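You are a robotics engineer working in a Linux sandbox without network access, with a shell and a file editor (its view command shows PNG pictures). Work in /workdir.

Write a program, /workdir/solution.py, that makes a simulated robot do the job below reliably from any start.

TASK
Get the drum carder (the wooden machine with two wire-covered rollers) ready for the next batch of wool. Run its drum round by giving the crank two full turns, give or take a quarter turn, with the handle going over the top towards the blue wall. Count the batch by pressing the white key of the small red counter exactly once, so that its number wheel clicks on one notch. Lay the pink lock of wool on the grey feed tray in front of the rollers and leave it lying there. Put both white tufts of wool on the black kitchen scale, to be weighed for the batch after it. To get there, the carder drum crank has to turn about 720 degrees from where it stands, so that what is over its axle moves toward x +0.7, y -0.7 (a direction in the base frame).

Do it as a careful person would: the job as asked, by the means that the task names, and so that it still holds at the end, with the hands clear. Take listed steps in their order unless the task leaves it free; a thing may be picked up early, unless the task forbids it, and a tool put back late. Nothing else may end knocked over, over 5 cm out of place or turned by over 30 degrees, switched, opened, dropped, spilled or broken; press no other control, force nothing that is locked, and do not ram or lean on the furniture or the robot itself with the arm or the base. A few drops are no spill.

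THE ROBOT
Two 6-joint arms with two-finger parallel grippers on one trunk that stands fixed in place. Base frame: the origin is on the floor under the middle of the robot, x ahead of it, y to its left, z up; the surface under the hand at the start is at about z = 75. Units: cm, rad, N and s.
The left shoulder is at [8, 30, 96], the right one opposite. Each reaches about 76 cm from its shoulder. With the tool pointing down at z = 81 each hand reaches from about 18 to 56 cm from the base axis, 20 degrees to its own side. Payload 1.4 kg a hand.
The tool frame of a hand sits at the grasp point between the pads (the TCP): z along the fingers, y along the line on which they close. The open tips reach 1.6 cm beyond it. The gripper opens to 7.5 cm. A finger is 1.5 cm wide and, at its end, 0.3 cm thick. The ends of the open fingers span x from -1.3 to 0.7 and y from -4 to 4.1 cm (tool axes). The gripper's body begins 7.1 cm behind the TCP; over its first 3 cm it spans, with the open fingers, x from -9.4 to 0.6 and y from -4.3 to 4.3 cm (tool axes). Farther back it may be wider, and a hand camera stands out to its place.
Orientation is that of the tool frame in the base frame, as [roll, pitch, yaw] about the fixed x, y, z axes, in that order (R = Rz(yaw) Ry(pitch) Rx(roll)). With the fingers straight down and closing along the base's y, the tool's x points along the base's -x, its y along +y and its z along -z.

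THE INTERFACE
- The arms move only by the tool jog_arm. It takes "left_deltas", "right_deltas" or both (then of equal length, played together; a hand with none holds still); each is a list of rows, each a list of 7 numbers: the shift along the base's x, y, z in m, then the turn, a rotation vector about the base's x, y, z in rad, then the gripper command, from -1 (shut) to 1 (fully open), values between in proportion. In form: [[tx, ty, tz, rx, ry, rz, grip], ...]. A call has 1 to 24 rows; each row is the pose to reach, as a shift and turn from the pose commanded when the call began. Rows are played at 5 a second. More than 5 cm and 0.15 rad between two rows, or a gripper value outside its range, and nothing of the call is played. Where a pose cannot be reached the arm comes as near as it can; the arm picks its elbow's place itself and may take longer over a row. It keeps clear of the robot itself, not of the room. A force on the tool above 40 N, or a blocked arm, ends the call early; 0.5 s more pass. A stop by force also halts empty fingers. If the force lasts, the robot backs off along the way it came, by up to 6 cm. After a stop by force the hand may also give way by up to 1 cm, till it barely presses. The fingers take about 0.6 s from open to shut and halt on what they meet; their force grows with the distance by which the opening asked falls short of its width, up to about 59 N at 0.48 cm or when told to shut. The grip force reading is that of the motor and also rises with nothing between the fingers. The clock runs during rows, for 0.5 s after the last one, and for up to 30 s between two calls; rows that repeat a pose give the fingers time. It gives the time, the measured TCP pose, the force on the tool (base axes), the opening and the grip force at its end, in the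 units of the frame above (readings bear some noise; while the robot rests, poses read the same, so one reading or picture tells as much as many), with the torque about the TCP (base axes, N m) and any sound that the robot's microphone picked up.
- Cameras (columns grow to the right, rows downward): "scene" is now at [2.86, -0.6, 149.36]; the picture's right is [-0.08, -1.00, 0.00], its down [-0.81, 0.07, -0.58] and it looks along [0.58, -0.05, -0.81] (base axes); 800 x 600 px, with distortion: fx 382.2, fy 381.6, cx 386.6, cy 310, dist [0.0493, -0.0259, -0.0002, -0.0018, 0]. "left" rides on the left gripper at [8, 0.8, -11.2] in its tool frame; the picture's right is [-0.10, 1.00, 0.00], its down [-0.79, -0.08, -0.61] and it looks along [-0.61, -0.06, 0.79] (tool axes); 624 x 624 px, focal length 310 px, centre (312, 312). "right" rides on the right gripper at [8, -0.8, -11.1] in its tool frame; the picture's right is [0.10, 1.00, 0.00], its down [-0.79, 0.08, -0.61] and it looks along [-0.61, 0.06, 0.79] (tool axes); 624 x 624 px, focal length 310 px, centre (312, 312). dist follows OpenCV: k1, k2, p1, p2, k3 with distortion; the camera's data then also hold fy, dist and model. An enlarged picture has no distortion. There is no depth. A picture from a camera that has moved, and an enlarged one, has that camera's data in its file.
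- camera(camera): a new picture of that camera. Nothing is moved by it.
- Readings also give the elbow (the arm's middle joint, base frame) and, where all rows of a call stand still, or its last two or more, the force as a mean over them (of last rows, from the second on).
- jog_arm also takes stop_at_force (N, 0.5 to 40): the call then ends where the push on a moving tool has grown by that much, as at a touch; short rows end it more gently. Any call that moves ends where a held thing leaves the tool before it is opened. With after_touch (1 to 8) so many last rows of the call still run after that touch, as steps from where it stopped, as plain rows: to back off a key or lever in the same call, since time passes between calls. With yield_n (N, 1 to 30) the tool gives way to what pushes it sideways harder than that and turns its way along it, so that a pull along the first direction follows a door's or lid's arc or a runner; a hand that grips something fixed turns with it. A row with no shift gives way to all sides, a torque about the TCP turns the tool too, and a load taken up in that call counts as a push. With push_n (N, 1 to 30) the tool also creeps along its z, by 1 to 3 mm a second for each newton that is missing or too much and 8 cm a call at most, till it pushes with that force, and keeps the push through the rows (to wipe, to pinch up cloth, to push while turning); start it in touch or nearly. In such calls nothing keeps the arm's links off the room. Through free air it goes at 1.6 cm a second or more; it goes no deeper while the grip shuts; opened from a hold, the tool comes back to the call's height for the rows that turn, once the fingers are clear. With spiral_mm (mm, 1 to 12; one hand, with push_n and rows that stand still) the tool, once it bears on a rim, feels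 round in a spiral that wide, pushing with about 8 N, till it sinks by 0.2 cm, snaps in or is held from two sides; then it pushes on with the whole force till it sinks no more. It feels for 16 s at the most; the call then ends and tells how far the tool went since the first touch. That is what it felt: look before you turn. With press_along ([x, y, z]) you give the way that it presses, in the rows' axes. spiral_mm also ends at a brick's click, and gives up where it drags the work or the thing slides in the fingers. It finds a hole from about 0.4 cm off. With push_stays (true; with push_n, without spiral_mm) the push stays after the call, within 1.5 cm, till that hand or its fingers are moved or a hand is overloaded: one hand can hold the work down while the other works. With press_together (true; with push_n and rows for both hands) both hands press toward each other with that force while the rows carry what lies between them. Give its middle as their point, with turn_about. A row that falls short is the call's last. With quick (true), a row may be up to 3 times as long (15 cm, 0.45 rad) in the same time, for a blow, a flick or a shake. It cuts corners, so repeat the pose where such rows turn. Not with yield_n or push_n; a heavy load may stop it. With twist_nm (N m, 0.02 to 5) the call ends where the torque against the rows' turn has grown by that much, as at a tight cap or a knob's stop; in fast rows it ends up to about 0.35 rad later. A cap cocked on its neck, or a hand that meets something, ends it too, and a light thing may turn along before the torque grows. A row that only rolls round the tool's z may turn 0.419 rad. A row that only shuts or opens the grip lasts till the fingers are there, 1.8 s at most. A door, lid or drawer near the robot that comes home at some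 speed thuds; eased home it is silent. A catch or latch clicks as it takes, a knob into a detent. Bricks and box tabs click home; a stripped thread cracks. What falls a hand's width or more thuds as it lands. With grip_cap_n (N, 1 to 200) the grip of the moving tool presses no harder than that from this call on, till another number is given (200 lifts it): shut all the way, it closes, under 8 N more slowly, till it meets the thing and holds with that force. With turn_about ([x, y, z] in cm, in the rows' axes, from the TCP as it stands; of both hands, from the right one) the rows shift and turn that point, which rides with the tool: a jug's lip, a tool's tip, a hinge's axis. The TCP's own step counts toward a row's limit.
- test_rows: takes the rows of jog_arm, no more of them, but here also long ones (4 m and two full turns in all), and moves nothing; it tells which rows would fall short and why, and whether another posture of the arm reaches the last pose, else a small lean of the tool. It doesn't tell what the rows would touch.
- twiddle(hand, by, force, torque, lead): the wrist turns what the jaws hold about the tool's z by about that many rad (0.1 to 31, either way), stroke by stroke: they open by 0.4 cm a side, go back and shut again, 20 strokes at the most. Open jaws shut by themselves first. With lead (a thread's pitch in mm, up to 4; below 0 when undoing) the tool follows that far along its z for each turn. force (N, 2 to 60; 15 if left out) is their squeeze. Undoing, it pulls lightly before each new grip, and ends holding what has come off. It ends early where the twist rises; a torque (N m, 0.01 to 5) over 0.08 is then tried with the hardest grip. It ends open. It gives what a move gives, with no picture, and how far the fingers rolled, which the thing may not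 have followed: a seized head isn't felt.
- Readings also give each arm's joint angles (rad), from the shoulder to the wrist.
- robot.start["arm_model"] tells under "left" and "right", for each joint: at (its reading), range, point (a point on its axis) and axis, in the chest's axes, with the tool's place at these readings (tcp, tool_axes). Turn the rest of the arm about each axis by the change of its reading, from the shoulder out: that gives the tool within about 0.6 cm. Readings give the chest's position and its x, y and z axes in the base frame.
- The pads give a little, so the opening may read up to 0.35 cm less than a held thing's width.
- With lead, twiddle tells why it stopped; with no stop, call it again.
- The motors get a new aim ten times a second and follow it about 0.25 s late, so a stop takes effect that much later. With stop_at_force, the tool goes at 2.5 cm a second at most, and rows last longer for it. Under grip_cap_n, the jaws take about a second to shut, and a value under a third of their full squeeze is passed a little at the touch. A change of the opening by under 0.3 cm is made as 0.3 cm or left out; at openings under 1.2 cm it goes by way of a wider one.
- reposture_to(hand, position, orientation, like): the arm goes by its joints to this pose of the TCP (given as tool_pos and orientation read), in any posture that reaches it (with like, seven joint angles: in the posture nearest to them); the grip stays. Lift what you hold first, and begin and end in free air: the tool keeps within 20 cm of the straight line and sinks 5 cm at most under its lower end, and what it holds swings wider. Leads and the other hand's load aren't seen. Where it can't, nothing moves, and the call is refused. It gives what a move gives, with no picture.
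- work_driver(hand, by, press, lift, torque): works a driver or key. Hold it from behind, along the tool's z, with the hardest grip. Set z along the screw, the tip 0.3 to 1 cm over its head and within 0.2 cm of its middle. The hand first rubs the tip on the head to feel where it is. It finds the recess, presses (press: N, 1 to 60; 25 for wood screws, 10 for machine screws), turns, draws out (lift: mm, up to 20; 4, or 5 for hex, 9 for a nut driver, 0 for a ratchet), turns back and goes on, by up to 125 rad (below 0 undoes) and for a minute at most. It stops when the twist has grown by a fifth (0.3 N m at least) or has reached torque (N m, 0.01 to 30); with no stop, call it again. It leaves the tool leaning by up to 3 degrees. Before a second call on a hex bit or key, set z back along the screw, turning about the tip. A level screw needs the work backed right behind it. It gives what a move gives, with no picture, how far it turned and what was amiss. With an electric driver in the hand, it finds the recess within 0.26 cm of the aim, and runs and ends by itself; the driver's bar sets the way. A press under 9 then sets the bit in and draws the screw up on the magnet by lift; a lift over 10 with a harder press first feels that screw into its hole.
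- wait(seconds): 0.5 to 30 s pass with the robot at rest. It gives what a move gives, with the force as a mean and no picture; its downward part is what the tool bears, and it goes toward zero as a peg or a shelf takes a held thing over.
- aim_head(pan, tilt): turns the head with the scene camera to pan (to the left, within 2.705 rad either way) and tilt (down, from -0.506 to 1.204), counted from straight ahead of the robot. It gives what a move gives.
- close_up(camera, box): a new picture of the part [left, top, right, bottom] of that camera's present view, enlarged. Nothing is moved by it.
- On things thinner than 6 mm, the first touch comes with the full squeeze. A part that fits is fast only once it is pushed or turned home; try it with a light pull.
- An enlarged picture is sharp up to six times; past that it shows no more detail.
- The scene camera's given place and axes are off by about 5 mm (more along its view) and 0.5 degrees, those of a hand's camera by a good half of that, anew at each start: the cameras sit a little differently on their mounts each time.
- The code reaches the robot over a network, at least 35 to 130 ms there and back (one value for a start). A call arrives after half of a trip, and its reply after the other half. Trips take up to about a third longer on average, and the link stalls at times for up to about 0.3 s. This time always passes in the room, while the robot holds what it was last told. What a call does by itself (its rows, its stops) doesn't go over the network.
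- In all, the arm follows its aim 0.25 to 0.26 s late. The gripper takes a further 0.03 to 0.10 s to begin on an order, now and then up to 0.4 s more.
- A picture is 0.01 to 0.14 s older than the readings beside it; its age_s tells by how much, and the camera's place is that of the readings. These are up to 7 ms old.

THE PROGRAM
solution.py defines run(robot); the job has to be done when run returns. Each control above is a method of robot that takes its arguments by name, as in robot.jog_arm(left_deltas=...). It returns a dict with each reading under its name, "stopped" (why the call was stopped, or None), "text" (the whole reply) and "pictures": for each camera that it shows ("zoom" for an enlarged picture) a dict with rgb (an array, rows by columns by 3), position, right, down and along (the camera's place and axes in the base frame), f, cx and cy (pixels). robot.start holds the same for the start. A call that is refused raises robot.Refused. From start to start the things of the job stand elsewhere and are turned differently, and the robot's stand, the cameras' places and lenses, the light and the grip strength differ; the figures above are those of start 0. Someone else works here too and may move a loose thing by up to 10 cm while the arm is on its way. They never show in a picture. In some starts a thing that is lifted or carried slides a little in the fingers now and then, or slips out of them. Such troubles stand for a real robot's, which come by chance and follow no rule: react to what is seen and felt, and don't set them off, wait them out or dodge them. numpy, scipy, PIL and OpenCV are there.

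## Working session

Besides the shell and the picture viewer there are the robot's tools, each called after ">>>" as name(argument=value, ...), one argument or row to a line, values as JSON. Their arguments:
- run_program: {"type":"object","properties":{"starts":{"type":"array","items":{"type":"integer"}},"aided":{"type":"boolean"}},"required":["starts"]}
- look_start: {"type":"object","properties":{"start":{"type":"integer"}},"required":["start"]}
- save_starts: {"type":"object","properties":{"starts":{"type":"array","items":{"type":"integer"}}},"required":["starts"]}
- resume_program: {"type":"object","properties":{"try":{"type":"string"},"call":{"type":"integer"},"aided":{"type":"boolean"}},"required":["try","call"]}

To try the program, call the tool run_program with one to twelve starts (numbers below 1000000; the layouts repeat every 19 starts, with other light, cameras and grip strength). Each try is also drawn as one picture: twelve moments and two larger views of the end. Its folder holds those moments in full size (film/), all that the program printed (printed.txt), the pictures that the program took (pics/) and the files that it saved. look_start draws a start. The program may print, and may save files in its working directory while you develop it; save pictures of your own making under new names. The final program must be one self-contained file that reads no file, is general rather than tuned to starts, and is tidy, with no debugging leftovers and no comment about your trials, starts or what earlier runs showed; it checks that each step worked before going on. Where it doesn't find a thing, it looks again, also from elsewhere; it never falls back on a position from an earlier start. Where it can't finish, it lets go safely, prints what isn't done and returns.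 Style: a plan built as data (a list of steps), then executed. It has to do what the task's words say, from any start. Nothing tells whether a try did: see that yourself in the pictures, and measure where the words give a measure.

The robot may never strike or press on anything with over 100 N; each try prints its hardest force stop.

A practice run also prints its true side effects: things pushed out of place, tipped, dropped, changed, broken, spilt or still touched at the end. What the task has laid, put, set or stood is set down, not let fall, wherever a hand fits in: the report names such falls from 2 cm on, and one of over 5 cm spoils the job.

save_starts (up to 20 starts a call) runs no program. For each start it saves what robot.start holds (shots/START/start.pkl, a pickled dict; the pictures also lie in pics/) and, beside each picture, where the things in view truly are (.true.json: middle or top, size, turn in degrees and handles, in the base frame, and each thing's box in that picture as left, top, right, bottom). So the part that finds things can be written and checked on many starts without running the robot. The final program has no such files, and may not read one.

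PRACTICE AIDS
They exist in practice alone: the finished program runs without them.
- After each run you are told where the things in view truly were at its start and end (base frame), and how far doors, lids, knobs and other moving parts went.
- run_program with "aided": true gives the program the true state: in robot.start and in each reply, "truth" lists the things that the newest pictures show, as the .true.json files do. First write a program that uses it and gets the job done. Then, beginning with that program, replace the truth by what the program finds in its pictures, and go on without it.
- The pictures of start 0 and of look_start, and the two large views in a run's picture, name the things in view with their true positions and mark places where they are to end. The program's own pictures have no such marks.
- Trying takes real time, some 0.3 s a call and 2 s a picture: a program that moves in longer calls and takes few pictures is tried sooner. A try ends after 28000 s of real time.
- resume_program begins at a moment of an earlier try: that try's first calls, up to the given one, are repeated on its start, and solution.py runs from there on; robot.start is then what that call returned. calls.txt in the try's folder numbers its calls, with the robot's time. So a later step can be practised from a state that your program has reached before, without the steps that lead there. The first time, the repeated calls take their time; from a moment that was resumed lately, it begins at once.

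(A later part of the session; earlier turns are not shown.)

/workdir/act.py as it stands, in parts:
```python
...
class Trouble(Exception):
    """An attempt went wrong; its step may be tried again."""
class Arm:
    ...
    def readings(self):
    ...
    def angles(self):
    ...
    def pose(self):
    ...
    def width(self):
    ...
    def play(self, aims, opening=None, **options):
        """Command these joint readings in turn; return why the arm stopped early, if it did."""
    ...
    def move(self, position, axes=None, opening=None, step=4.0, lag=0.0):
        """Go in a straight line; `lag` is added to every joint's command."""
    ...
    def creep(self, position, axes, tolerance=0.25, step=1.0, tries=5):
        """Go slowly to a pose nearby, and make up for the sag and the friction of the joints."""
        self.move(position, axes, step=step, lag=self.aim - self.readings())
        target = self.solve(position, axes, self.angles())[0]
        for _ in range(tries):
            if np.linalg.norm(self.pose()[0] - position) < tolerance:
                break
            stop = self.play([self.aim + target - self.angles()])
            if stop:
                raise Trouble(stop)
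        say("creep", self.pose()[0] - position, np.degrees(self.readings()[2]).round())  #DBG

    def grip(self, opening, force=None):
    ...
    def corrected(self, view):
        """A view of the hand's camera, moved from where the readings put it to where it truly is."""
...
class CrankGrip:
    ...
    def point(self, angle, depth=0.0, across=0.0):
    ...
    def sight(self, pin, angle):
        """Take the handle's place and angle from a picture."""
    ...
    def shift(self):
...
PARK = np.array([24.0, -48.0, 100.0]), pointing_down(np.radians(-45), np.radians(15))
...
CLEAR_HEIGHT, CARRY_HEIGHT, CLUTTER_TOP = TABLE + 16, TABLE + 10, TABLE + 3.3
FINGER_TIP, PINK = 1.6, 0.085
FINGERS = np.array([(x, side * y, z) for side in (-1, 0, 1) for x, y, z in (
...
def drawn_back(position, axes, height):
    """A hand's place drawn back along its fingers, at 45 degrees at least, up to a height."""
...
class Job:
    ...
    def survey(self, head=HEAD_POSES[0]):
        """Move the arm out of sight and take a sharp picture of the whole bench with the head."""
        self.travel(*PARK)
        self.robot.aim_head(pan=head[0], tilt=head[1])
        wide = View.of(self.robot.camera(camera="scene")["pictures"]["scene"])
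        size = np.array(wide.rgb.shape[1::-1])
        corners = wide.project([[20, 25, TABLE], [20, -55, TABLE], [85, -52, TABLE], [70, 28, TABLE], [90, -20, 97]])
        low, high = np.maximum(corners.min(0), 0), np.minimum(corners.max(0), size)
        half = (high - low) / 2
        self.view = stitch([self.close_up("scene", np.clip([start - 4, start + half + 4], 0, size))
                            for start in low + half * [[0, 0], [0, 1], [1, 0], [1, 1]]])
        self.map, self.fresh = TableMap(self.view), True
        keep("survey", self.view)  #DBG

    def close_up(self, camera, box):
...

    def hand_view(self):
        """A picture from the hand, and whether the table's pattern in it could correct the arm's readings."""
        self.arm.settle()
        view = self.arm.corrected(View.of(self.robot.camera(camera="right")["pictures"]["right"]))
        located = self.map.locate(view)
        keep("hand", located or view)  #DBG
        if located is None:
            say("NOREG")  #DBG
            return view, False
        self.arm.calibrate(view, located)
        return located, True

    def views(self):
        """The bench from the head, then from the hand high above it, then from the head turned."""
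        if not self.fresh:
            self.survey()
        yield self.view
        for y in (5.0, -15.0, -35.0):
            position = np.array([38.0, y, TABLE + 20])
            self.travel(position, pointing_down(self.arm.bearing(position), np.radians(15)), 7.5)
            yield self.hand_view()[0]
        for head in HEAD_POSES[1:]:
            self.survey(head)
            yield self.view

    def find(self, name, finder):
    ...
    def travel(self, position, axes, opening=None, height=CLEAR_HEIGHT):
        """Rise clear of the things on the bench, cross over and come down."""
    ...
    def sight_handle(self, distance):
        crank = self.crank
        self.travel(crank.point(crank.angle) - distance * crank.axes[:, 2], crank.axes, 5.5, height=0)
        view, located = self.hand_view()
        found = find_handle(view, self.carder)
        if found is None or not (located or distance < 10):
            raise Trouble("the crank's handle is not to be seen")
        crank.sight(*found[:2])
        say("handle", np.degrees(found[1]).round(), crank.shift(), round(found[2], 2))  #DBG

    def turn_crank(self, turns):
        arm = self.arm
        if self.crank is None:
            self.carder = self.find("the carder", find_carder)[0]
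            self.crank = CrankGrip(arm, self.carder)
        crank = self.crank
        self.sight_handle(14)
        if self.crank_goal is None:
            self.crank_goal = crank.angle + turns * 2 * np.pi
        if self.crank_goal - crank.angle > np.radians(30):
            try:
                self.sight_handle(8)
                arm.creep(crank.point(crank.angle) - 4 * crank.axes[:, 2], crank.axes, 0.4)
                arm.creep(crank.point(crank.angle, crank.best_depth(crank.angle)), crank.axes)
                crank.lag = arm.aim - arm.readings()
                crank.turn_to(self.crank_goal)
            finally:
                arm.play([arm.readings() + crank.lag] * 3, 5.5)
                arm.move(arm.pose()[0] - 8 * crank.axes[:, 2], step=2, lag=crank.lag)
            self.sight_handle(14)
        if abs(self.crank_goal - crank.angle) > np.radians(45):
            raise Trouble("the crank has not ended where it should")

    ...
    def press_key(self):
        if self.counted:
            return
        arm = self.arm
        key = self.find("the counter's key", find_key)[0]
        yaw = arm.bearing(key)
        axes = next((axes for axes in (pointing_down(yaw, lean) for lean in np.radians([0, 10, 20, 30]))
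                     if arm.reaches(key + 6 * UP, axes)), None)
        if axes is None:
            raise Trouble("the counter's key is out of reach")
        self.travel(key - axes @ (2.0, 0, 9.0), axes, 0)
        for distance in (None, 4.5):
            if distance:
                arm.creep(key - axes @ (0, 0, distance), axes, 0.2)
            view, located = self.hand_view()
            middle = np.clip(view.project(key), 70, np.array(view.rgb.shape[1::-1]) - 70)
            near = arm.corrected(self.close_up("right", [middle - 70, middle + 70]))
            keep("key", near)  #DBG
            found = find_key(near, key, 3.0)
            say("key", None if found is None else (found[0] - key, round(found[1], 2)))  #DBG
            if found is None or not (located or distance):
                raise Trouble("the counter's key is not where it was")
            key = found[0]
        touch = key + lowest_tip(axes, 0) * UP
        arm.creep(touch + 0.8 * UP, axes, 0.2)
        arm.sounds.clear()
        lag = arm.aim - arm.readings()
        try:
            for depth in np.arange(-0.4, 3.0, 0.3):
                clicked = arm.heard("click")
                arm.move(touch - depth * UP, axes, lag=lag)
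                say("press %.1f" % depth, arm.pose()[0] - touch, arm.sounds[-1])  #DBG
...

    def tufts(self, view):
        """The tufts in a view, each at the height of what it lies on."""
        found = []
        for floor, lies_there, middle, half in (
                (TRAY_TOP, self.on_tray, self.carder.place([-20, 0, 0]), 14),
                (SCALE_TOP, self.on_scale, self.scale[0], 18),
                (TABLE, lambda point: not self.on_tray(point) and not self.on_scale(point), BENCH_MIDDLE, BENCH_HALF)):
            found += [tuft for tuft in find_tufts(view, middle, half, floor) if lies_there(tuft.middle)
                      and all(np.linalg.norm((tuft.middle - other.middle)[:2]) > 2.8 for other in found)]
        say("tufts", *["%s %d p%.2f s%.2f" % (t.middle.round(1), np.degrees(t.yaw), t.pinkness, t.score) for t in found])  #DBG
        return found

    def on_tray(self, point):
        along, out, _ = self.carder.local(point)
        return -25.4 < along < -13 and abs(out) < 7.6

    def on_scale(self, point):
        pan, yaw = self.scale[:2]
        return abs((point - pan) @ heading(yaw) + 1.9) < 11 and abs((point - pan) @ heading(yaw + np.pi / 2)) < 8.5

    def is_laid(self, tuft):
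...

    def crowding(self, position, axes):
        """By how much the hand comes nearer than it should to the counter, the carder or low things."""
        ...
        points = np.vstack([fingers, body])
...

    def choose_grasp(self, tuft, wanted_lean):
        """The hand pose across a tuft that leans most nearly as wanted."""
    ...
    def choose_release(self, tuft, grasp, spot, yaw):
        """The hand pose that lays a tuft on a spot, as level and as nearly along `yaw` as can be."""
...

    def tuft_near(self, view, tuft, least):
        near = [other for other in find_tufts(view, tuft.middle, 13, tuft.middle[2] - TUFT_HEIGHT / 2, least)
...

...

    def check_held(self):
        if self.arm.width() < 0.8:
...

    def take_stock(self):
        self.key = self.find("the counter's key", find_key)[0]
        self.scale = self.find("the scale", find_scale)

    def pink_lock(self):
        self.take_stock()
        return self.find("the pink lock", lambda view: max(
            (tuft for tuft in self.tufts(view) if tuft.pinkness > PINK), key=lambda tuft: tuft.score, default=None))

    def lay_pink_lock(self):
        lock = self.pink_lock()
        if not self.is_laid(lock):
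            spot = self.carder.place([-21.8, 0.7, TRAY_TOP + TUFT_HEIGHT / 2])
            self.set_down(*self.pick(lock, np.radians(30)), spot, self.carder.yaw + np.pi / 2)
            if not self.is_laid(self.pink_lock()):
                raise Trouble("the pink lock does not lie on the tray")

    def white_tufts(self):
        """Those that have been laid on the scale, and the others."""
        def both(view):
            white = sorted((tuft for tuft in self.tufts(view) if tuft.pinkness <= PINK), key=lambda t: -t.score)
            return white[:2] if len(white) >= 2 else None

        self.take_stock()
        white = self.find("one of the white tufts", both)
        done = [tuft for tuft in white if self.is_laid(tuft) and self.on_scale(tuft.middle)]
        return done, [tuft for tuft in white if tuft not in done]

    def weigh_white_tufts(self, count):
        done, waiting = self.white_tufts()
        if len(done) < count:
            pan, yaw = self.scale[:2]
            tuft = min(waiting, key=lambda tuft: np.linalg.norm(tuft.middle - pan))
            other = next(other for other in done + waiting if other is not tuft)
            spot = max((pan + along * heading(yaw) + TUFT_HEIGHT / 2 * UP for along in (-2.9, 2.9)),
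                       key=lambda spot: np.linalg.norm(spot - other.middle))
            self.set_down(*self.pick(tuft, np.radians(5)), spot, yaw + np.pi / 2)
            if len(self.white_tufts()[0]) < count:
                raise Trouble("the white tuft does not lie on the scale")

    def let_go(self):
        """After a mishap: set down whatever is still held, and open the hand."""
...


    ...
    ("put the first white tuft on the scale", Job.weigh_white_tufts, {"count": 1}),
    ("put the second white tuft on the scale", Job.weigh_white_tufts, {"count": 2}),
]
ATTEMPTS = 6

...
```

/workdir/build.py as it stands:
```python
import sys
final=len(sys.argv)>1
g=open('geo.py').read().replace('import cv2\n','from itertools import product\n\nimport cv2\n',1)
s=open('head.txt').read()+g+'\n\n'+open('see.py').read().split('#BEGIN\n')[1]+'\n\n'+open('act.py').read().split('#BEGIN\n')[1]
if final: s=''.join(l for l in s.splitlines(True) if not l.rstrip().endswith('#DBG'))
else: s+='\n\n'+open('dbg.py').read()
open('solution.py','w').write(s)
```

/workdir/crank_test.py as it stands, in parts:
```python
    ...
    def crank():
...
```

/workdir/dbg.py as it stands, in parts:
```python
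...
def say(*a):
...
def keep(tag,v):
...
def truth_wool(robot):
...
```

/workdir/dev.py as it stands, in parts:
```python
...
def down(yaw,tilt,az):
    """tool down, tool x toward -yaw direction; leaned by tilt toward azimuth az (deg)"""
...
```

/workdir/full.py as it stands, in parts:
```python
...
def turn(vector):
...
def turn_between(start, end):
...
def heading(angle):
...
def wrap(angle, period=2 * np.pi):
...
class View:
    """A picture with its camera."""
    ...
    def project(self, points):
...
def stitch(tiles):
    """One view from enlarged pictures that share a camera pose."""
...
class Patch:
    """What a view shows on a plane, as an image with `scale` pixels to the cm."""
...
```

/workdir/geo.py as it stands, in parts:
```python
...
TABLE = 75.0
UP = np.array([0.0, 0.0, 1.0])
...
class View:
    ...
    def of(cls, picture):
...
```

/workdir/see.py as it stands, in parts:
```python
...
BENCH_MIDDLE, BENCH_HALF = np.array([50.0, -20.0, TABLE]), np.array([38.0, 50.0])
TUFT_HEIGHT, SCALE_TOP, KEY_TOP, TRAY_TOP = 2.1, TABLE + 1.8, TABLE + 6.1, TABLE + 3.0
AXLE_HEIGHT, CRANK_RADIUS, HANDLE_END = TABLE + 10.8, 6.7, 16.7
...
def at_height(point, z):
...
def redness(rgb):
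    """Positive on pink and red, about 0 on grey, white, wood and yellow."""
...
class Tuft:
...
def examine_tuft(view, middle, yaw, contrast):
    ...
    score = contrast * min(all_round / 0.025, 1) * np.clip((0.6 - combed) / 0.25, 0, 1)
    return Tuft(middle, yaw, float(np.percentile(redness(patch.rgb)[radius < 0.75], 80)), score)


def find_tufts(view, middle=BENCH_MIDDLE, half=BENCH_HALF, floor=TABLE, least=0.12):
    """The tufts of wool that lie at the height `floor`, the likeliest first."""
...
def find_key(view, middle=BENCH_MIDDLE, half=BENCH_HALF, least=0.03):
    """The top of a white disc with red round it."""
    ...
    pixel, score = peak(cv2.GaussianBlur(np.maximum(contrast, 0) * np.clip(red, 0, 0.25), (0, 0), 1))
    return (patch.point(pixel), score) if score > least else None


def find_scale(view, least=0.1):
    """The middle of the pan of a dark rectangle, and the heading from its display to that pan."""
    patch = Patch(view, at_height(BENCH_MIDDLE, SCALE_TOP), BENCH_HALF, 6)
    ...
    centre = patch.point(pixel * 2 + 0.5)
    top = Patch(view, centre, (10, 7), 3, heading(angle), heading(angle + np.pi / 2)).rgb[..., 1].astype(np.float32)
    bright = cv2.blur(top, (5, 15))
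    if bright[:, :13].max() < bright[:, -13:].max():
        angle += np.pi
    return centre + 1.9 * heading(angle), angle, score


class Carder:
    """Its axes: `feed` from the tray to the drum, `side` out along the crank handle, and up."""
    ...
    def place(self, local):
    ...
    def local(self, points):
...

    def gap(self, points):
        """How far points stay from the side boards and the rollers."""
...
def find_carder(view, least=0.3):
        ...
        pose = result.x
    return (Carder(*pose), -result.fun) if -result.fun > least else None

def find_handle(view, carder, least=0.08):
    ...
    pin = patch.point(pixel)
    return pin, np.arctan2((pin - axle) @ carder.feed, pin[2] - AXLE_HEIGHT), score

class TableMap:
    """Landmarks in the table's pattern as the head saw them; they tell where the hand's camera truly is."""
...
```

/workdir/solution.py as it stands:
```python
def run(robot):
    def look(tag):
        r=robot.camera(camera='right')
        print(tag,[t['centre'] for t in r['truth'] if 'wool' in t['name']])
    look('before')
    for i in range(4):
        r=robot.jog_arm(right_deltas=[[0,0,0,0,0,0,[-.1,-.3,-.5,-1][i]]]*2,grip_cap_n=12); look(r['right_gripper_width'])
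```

```bash
cd /workdir && python - <<'E'
def sub(t,a,b):
    assert t.count(a)==1,(t.count(a),a); return t.replace(a,b)
s=open('see.py').read()
s=sub(s,'''    return Tuft(middle, yaw, float(np.percentile(redness(patch.rgb)[radius < 0.75], 80)), score)
''','''    pale = patch.rgb[..., 2] > patch.rgb[..., 0] / 2
    return Tuft(middle, yaw, np.percentile((redness(patch.rgb) * pale)[radius < 0.75], 90), score)
''')
s=sub(s,'''def find_tufts(view, middle=BENCH_MIDDLE, half=BENCH_HALF, floor=TABLE, least=0.12):''','''def find_tufts(view, middle, half, floor, least):''')
s=sub(s,'''    return (patch.point(pixel), score) if score > least else None


def find_scale(view, least=0.1):
    """The middle of the pan of a dark rectangle, and the heading from its display to that pan."""''','''    say("keyscore %.3f" % score)  #DBG
    return patch.point(pixel) if score > least else None


class Scale:
    """The middle of its pan, and the heading from its display to that pan."""

    def __init__(self, centre, yaw):
        self.pan, self.yaw = centre + 1.9 * heading(yaw), yaw

    def along(self, point):
        return (point - self.pan) @ heading(self.yaw)

    def bears(self, point, margin=0.0):
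        across = (point - self.pan) @ heading(self.yaw + np.pi / 2)
        return abs(self.along(point) + 1.9) < 11 - margin and abs(across) < 8.5 - margin

    def display(self):
        return self.pan - 10.3 * heading(self.yaw)


def find_scale(view, before=None, least=0.1):
    """A dark rectangle. Its bright display tells its ends apart, unless it has been seen before."""''')
s=sub(s,'''    top = Patch(view, centre, (10, 7), 3, heading(angle), heading(angle + np.pi / 2)).rgb[..., 1].astype(np.float32)
    bright = cv2.blur(top, (5, 15))
    if bright[:, :13].max() < bright[:, -13:].max():
        angle += np.pi
    return centre + 1.9 * heading(angle), angle, score
''','''    if before is not None:
        return Scale(centre, before.yaw + wrap(angle - before.yaw, np.pi))
    top = Patch(view, centre, (10, 7), 3, heading(angle), heading(angle + np.pi / 2)).rgb[..., 1].astype(np.float32)
    bright = cv2.blur(top, (5, 15))
    return Scale(centre, angle if bright[:, :10].max() > bright[:, -10:].max() else angle + np.pi)
''')
s=sub(s,'''    return (Carder(*pose), -result.fun) if -result.fun > least else None''','''    say("carder", pose, "%.2f" % -result.fun)  #DBG
    return Carder(*pose) if -result.fun > least else None''')
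s=sub(s,'''    return pin, np.arctan2((pin - axle) @ carder.feed, pin[2] - AXLE_HEIGHT), score''','''    say("handlescore %.2f" % score)  #DBG
    return pin, np.arctan2((pin - axle) @ carder.feed, pin[2] - AXLE_HEIGHT)''')
s=sub(s,'''    def gap(self, points):''','''    def on_tray(self, point, margin=0.0):
        along, out, _ = self.local(point)
        return -25.4 + margin < along < -13 - margin and abs(out) < 7.6 - margin

    def gap(self, points):''')
open('see.py','w').write(s)

a=open('act.py').read()
a=sub(a,'FINGER_TIP, PINK = 1.6, 0.085','FINGER_TIP, PINK = 1.6, 0.115')
i=a.index('        size = np.array(wide.rgb.shape[1::-1])');j=a.index('    def hand_view(self):')
a=a[:i]+'''        corners = [[20, 25, TABLE], [20, -55, TABLE], [85, -52, TABLE], [70, 28, TABLE], [90, -20, 97]]
        self.view = self.enlarge("scene", wide, corners, 2)
        self.map, self.fresh = TableMap(self.view), True
        keep("survey", self.view)  #DBG

    def enlarge(self, camera, view, points, parts):
        """The part of a view that holds these points, put together from `parts` by `parts` close-ups."""
        size, pixels = np.array(view.rgb.shape[1::-1]), view.project(points)
        low = np.clip(pixels.min(0), 0, size - 60)
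        step = (np.clip(pixels.max(0), low + 60, size) - low) / parts
        boxes = [np.clip([low + step * cell - 4, low + step * cell + step + 4], 0, size)
                 for cell in product(range(parts), repeat=2)]
        return stitch([View.of(self.robot.close_up(camera=camera, box=box.astype(int).ravel().tolist())
                               ["pictures"]["zoom"]) for box in boxes])

    def hand_close_up(self, view, middle, radius, parts=1):
        circle = [middle + radius * heading(angle) for angle in np.radians(range(0, 360, 45))]
        near = self.arm.corrected(self.enlarge("right", view, circle, parts))
        keep("near", near)  #DBG
        return near

'''+a[j:]
a=sub(a,'''            yield self.hand_view()[0]
''','''            yield self.hand_close_up(self.hand_view()[0], at_height(position, TABLE), 20, 2)
''')
a=sub(a,'''        crank.sight(*found[:2])
        say("handle", np.degrees(found[1]).round(), crank.shift(), round(found[2], 2))  #DBG''','''        crank.sight(*found)
        say("handle", np.degrees(found[1]).round(), crank.shift())  #DBG''')
a=sub(a,'self.find("the carder", find_carder)[0]','self.find("the carder", find_carder)')
a=sub(a,'''        key = self.find("the counter's key", find_key)[0]
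        yaw''','''        key = self.find("the counter's key", find_key)
        yaw''')
i=a.index('            middle = np.clip(view.project(key)');j=a.index('        touch = key + lowest_tip')
a=a[:i]+'''            key = find_key(self.hand_close_up(view, key, 3.2), key, 3.2, 0.015)
            if key is None or not (located or distance):
                raise Trouble("the counter's key is not where it was")
'''+a[j:]
i=a.index('    def tufts(self, view):');j=a.index('    def crowding(')
a=a[:i]+'''    def tufts(self, view):
        """The tufts in a view, each at the height of what it lies on."""
        on_tray, on_scale = self.carder.on_tray, self.scale.bears
        found = []
        for floor, lies_there, middle, half, least in (
                (TRAY_TOP, on_tray, self.carder.place([-20, 0, 0]), 14, 0.05),
                (SCALE_TOP, on_scale, self.scale.pan, 18, 0.18),
                (TABLE, lambda point: not on_tray(point) and not on_scale(point), BENCH_MIDDLE, BENCH_HALF, 0.12)):
            found += [tuft for tuft in find_tufts(view, middle, half, floor, least) if lies_there(tuft.middle)
                      and all(np.linalg.norm((tuft.middle - other.middle)[:2]) > 2.8 for other in found)]
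        say("tufts", *["%s %d p%.2f s%.2f" % (t.middle.round(1), np.degrees(t.yaw), t.pinkness, t.score) for t in found])  #DBG
        return sorted(found, key=lambda tuft: -tuft.score)

    def laid_among(self, tufts):
        """Those that lie where the hand has set one down."""
        nearest = [(min(tufts, key=lambda tuft: np.linalg.norm(tuft.middle - spot)), spot) for spot in self.laid]
        return [tuft for tuft in tufts
                if any(tuft is other and np.linalg.norm(tuft.middle - spot) < 3.0 for other, spot in nearest)]

'''+a[j:]
i=a.index('    def tuft_near(');j=a.index('    def check_held(')
a=a[:i]+'''    def sight_tuft(self, tuft, within, must_locate):
        view, located = self.hand_view()
        floor = tuft.middle[2] - TUFT_HEIGHT / 2
        seen = find_tufts(self.hand_close_up(view, tuft.middle, 8), tuft.middle, 13, floor, 0.03)
        say("near", *["%s %d s%.2f" % ((t.middle - tuft.middle).round(1), np.degrees(wrap(t.yaw - tuft.yaw, np.pi)), t.score) for t in seen])  #DBG
        near = [other for other in seen if np.linalg.norm(other.middle - tuft.middle) < within]
        if not near or (must_locate and not located):
            raise Trouble("the wool is not where it was")
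        return near[0]

    def pick(self, tuft, lean):
        """Take a tuft up, after a look from afar and one from just above it."""
        arm = self.arm
        position, axes = self.choose_grasp(tuft, lean)
        self.travel(position - axes @ (2.5, 0, 10.0), axes, 5.0)
        tuft = self.sight_tuft(tuft, 2.2, True)
        position, axes = self.choose_grasp(tuft, lean)
        arm.move(position + 4.5 * UP, axes)
        arm.creep(position + 3 * UP, axes, 0.3)
        self.sight_tuft(tuft, 1.5, False)
        arm.creep(position, axes, 0.3, tries=2)
        arm.grip(0, 12)
        self.put_back = arm.pose()
        say("shut", arm.width(), self.put_back[0] - position, truth_wool(self.robot))  #DBG
        self.check_held()
        lifted = self.put_back[0] + 3 * UP
        arm.move(lifted, axes, step=1.5)
        arm.move(drawn_back(lifted, axes, CARRY_HEIGHT), axes, step=2)
        self.check_held()
        return tuft, (position, axes)

    def set_down(self, tuft, grasp, spot, yaw):
        arm = self.arm
        position, axes = self.choose_release(tuft, grasp, spot, yaw)
        fault(self, drawn_back(position + 3 * UP, axes, CARRY_HEIGHT + 1), axes)  #DBG
        self.travel(drawn_back(position + 3 * UP, axes, CARRY_HEIGHT + 1), axes, height=CARRY_HEIGHT)
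        self.check_held()
        self.hand_view()
        arm.creep(position + 2.5 * UP, axes, 0.4)
        self.check_held()
        arm.creep(position, axes, 0.4, tries=2)
        self.check_held()
        say("down", arm.width(), arm.reply["right_contact_force"], truth_wool(self.robot))  #DBG
        arm.grip(arm.width() + 2.0)
        self.put_back = None
        self.laid.append(spot)
        arm.move(arm.pose()[0] + 3 * UP, step=1.5, lag=arm.aim - arm.readings())

'''+a[j:]
i=a.index('    def take_stock(');j=a.index('    def let_go(')
a=a[:i]+'''    def take_stock(self):
        self.key = self.find("the counter's key", find_key)
        self.scale = self.find("the scale", lambda view: find_scale(view, self.scale))

    def stray_pink_lock(self):
        """The pink lock, unless it has been laid on the tray."""
        self.take_stock()
        lock = self.find("the pink lock", lambda view: next((t for t in self.tufts(view) if t.pinkness > PINK), None))
        return None if self.laid_among([lock]) and self.carder.on_tray(lock.middle, 1.3) else lock

    def lay_pink_lock(self):
        lock = self.stray_pink_lock()
        if lock:
            spot = self.carder.place([-21.8, 0.5, TRAY_TOP + TUFT_HEIGHT / 2])
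            self.set_down(*self.pick(lock, np.radians(30)), spot, self.carder.yaw + np.pi / 2)
            if self.stray_pink_lock():
                raise Trouble("the pink lock does not lie on the tray")

    def white_tufts(self):
        """Those that have been laid on the scale's pan, and the others."""
        def both(view):
            white = [tuft for tuft in self.tufts(view) if tuft.pinkness <= PINK]
            return white[:2] if len(white) >= 2 else None

        self.take_stock()
        white = self.find("one of the white tufts", both)
        done = [tuft for tuft in self.laid_among(white)
                if self.scale.bears(tuft.middle, 3.0) and self.scale.along(tuft.middle) > -5.5]
        return done, [tuft for tuft in white if tuft not in done]

    def weigh_white_tufts(self, count):
        done, waiting = self.white_tufts()
        if len(done) < count:
            scale = self.scale
            tuft = min(waiting, key=lambda tuft: np.linalg.norm(tuft.middle - scale.pan))
            other = next(other for other in done + waiting if other is not tuft)
            taken = scale.along(other.middle) if scale.bears(other.middle) else -3.2
            along = np.clip(taken - np.copysign(6.4, taken), -4.2, 4.2)
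            spot = scale.pan + along * heading(scale.yaw) + TUFT_HEIGHT / 2 * UP
            self.set_down(*self.pick(tuft, np.radians(5)), spot, scale.yaw + np.pi / 2)
            if len(self.white_tufts()[0]) < count:
                raise Trouble("a white tuft does not lie on the scale")

    def see_to_wool(self):
        self.lay_pink_lock()
        self.weigh_white_tufts(2)
        self.travel(*PARK)

'''+a[j:]
a=sub(a,'''    ("put the second white tuft on the scale", Job.weigh_white_tufts, {"count": 2}),
''','''    ("put the second white tuft on the scale", Job.weigh_white_tufts, {"count": 2}),
    ("see that all the wool still lies in its place, with the hand clear", Job.see_to_wool, {}),
''')
a=sub(a,'ATTEMPTS = 6','ATTEMPTS = 8')
a=sub(a,'''            if np.linalg.norm(self.pose()[0] - position) < tolerance:
                break
            stop = self.play([self.aim + target - self.angles()])''','''            miss = np.linalg.norm(self.pose()[0] - position)
            if miss < tolerance:
                break
            stop = self.play([self.aim + (target - self.angles()) * min(1, 0.8 / miss)])''')
open('act.py','w').write(a)
s=open('see.py').read()
s=sub(s,'''
    def display(self):
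        return self.pan - 10.3 * heading(self.yaw)
''','')
open('see.py','w').write(s)
d=open('dbg.py').read()
d+='''FAULTS=[]
def fault(job,goal,axes):
    """test only: drop the wool part way"""
    if FAULTS:
        share=FAULTS.pop(0)
        if share is not None:
            p,A=job.arm.pose()
            job.arm.move(p+share*(goal-p),turn(share*turn_between(A,axes))@A); job.arm.grip(4.0); job.arm.grip(0); say('FAULT',share,job.arm.pose()[0],truth_wool(job.robot))
'''
open('dbg.py','w').write(d)
E
python build.py && python -c "import solution"
```

```text
(no output)
```

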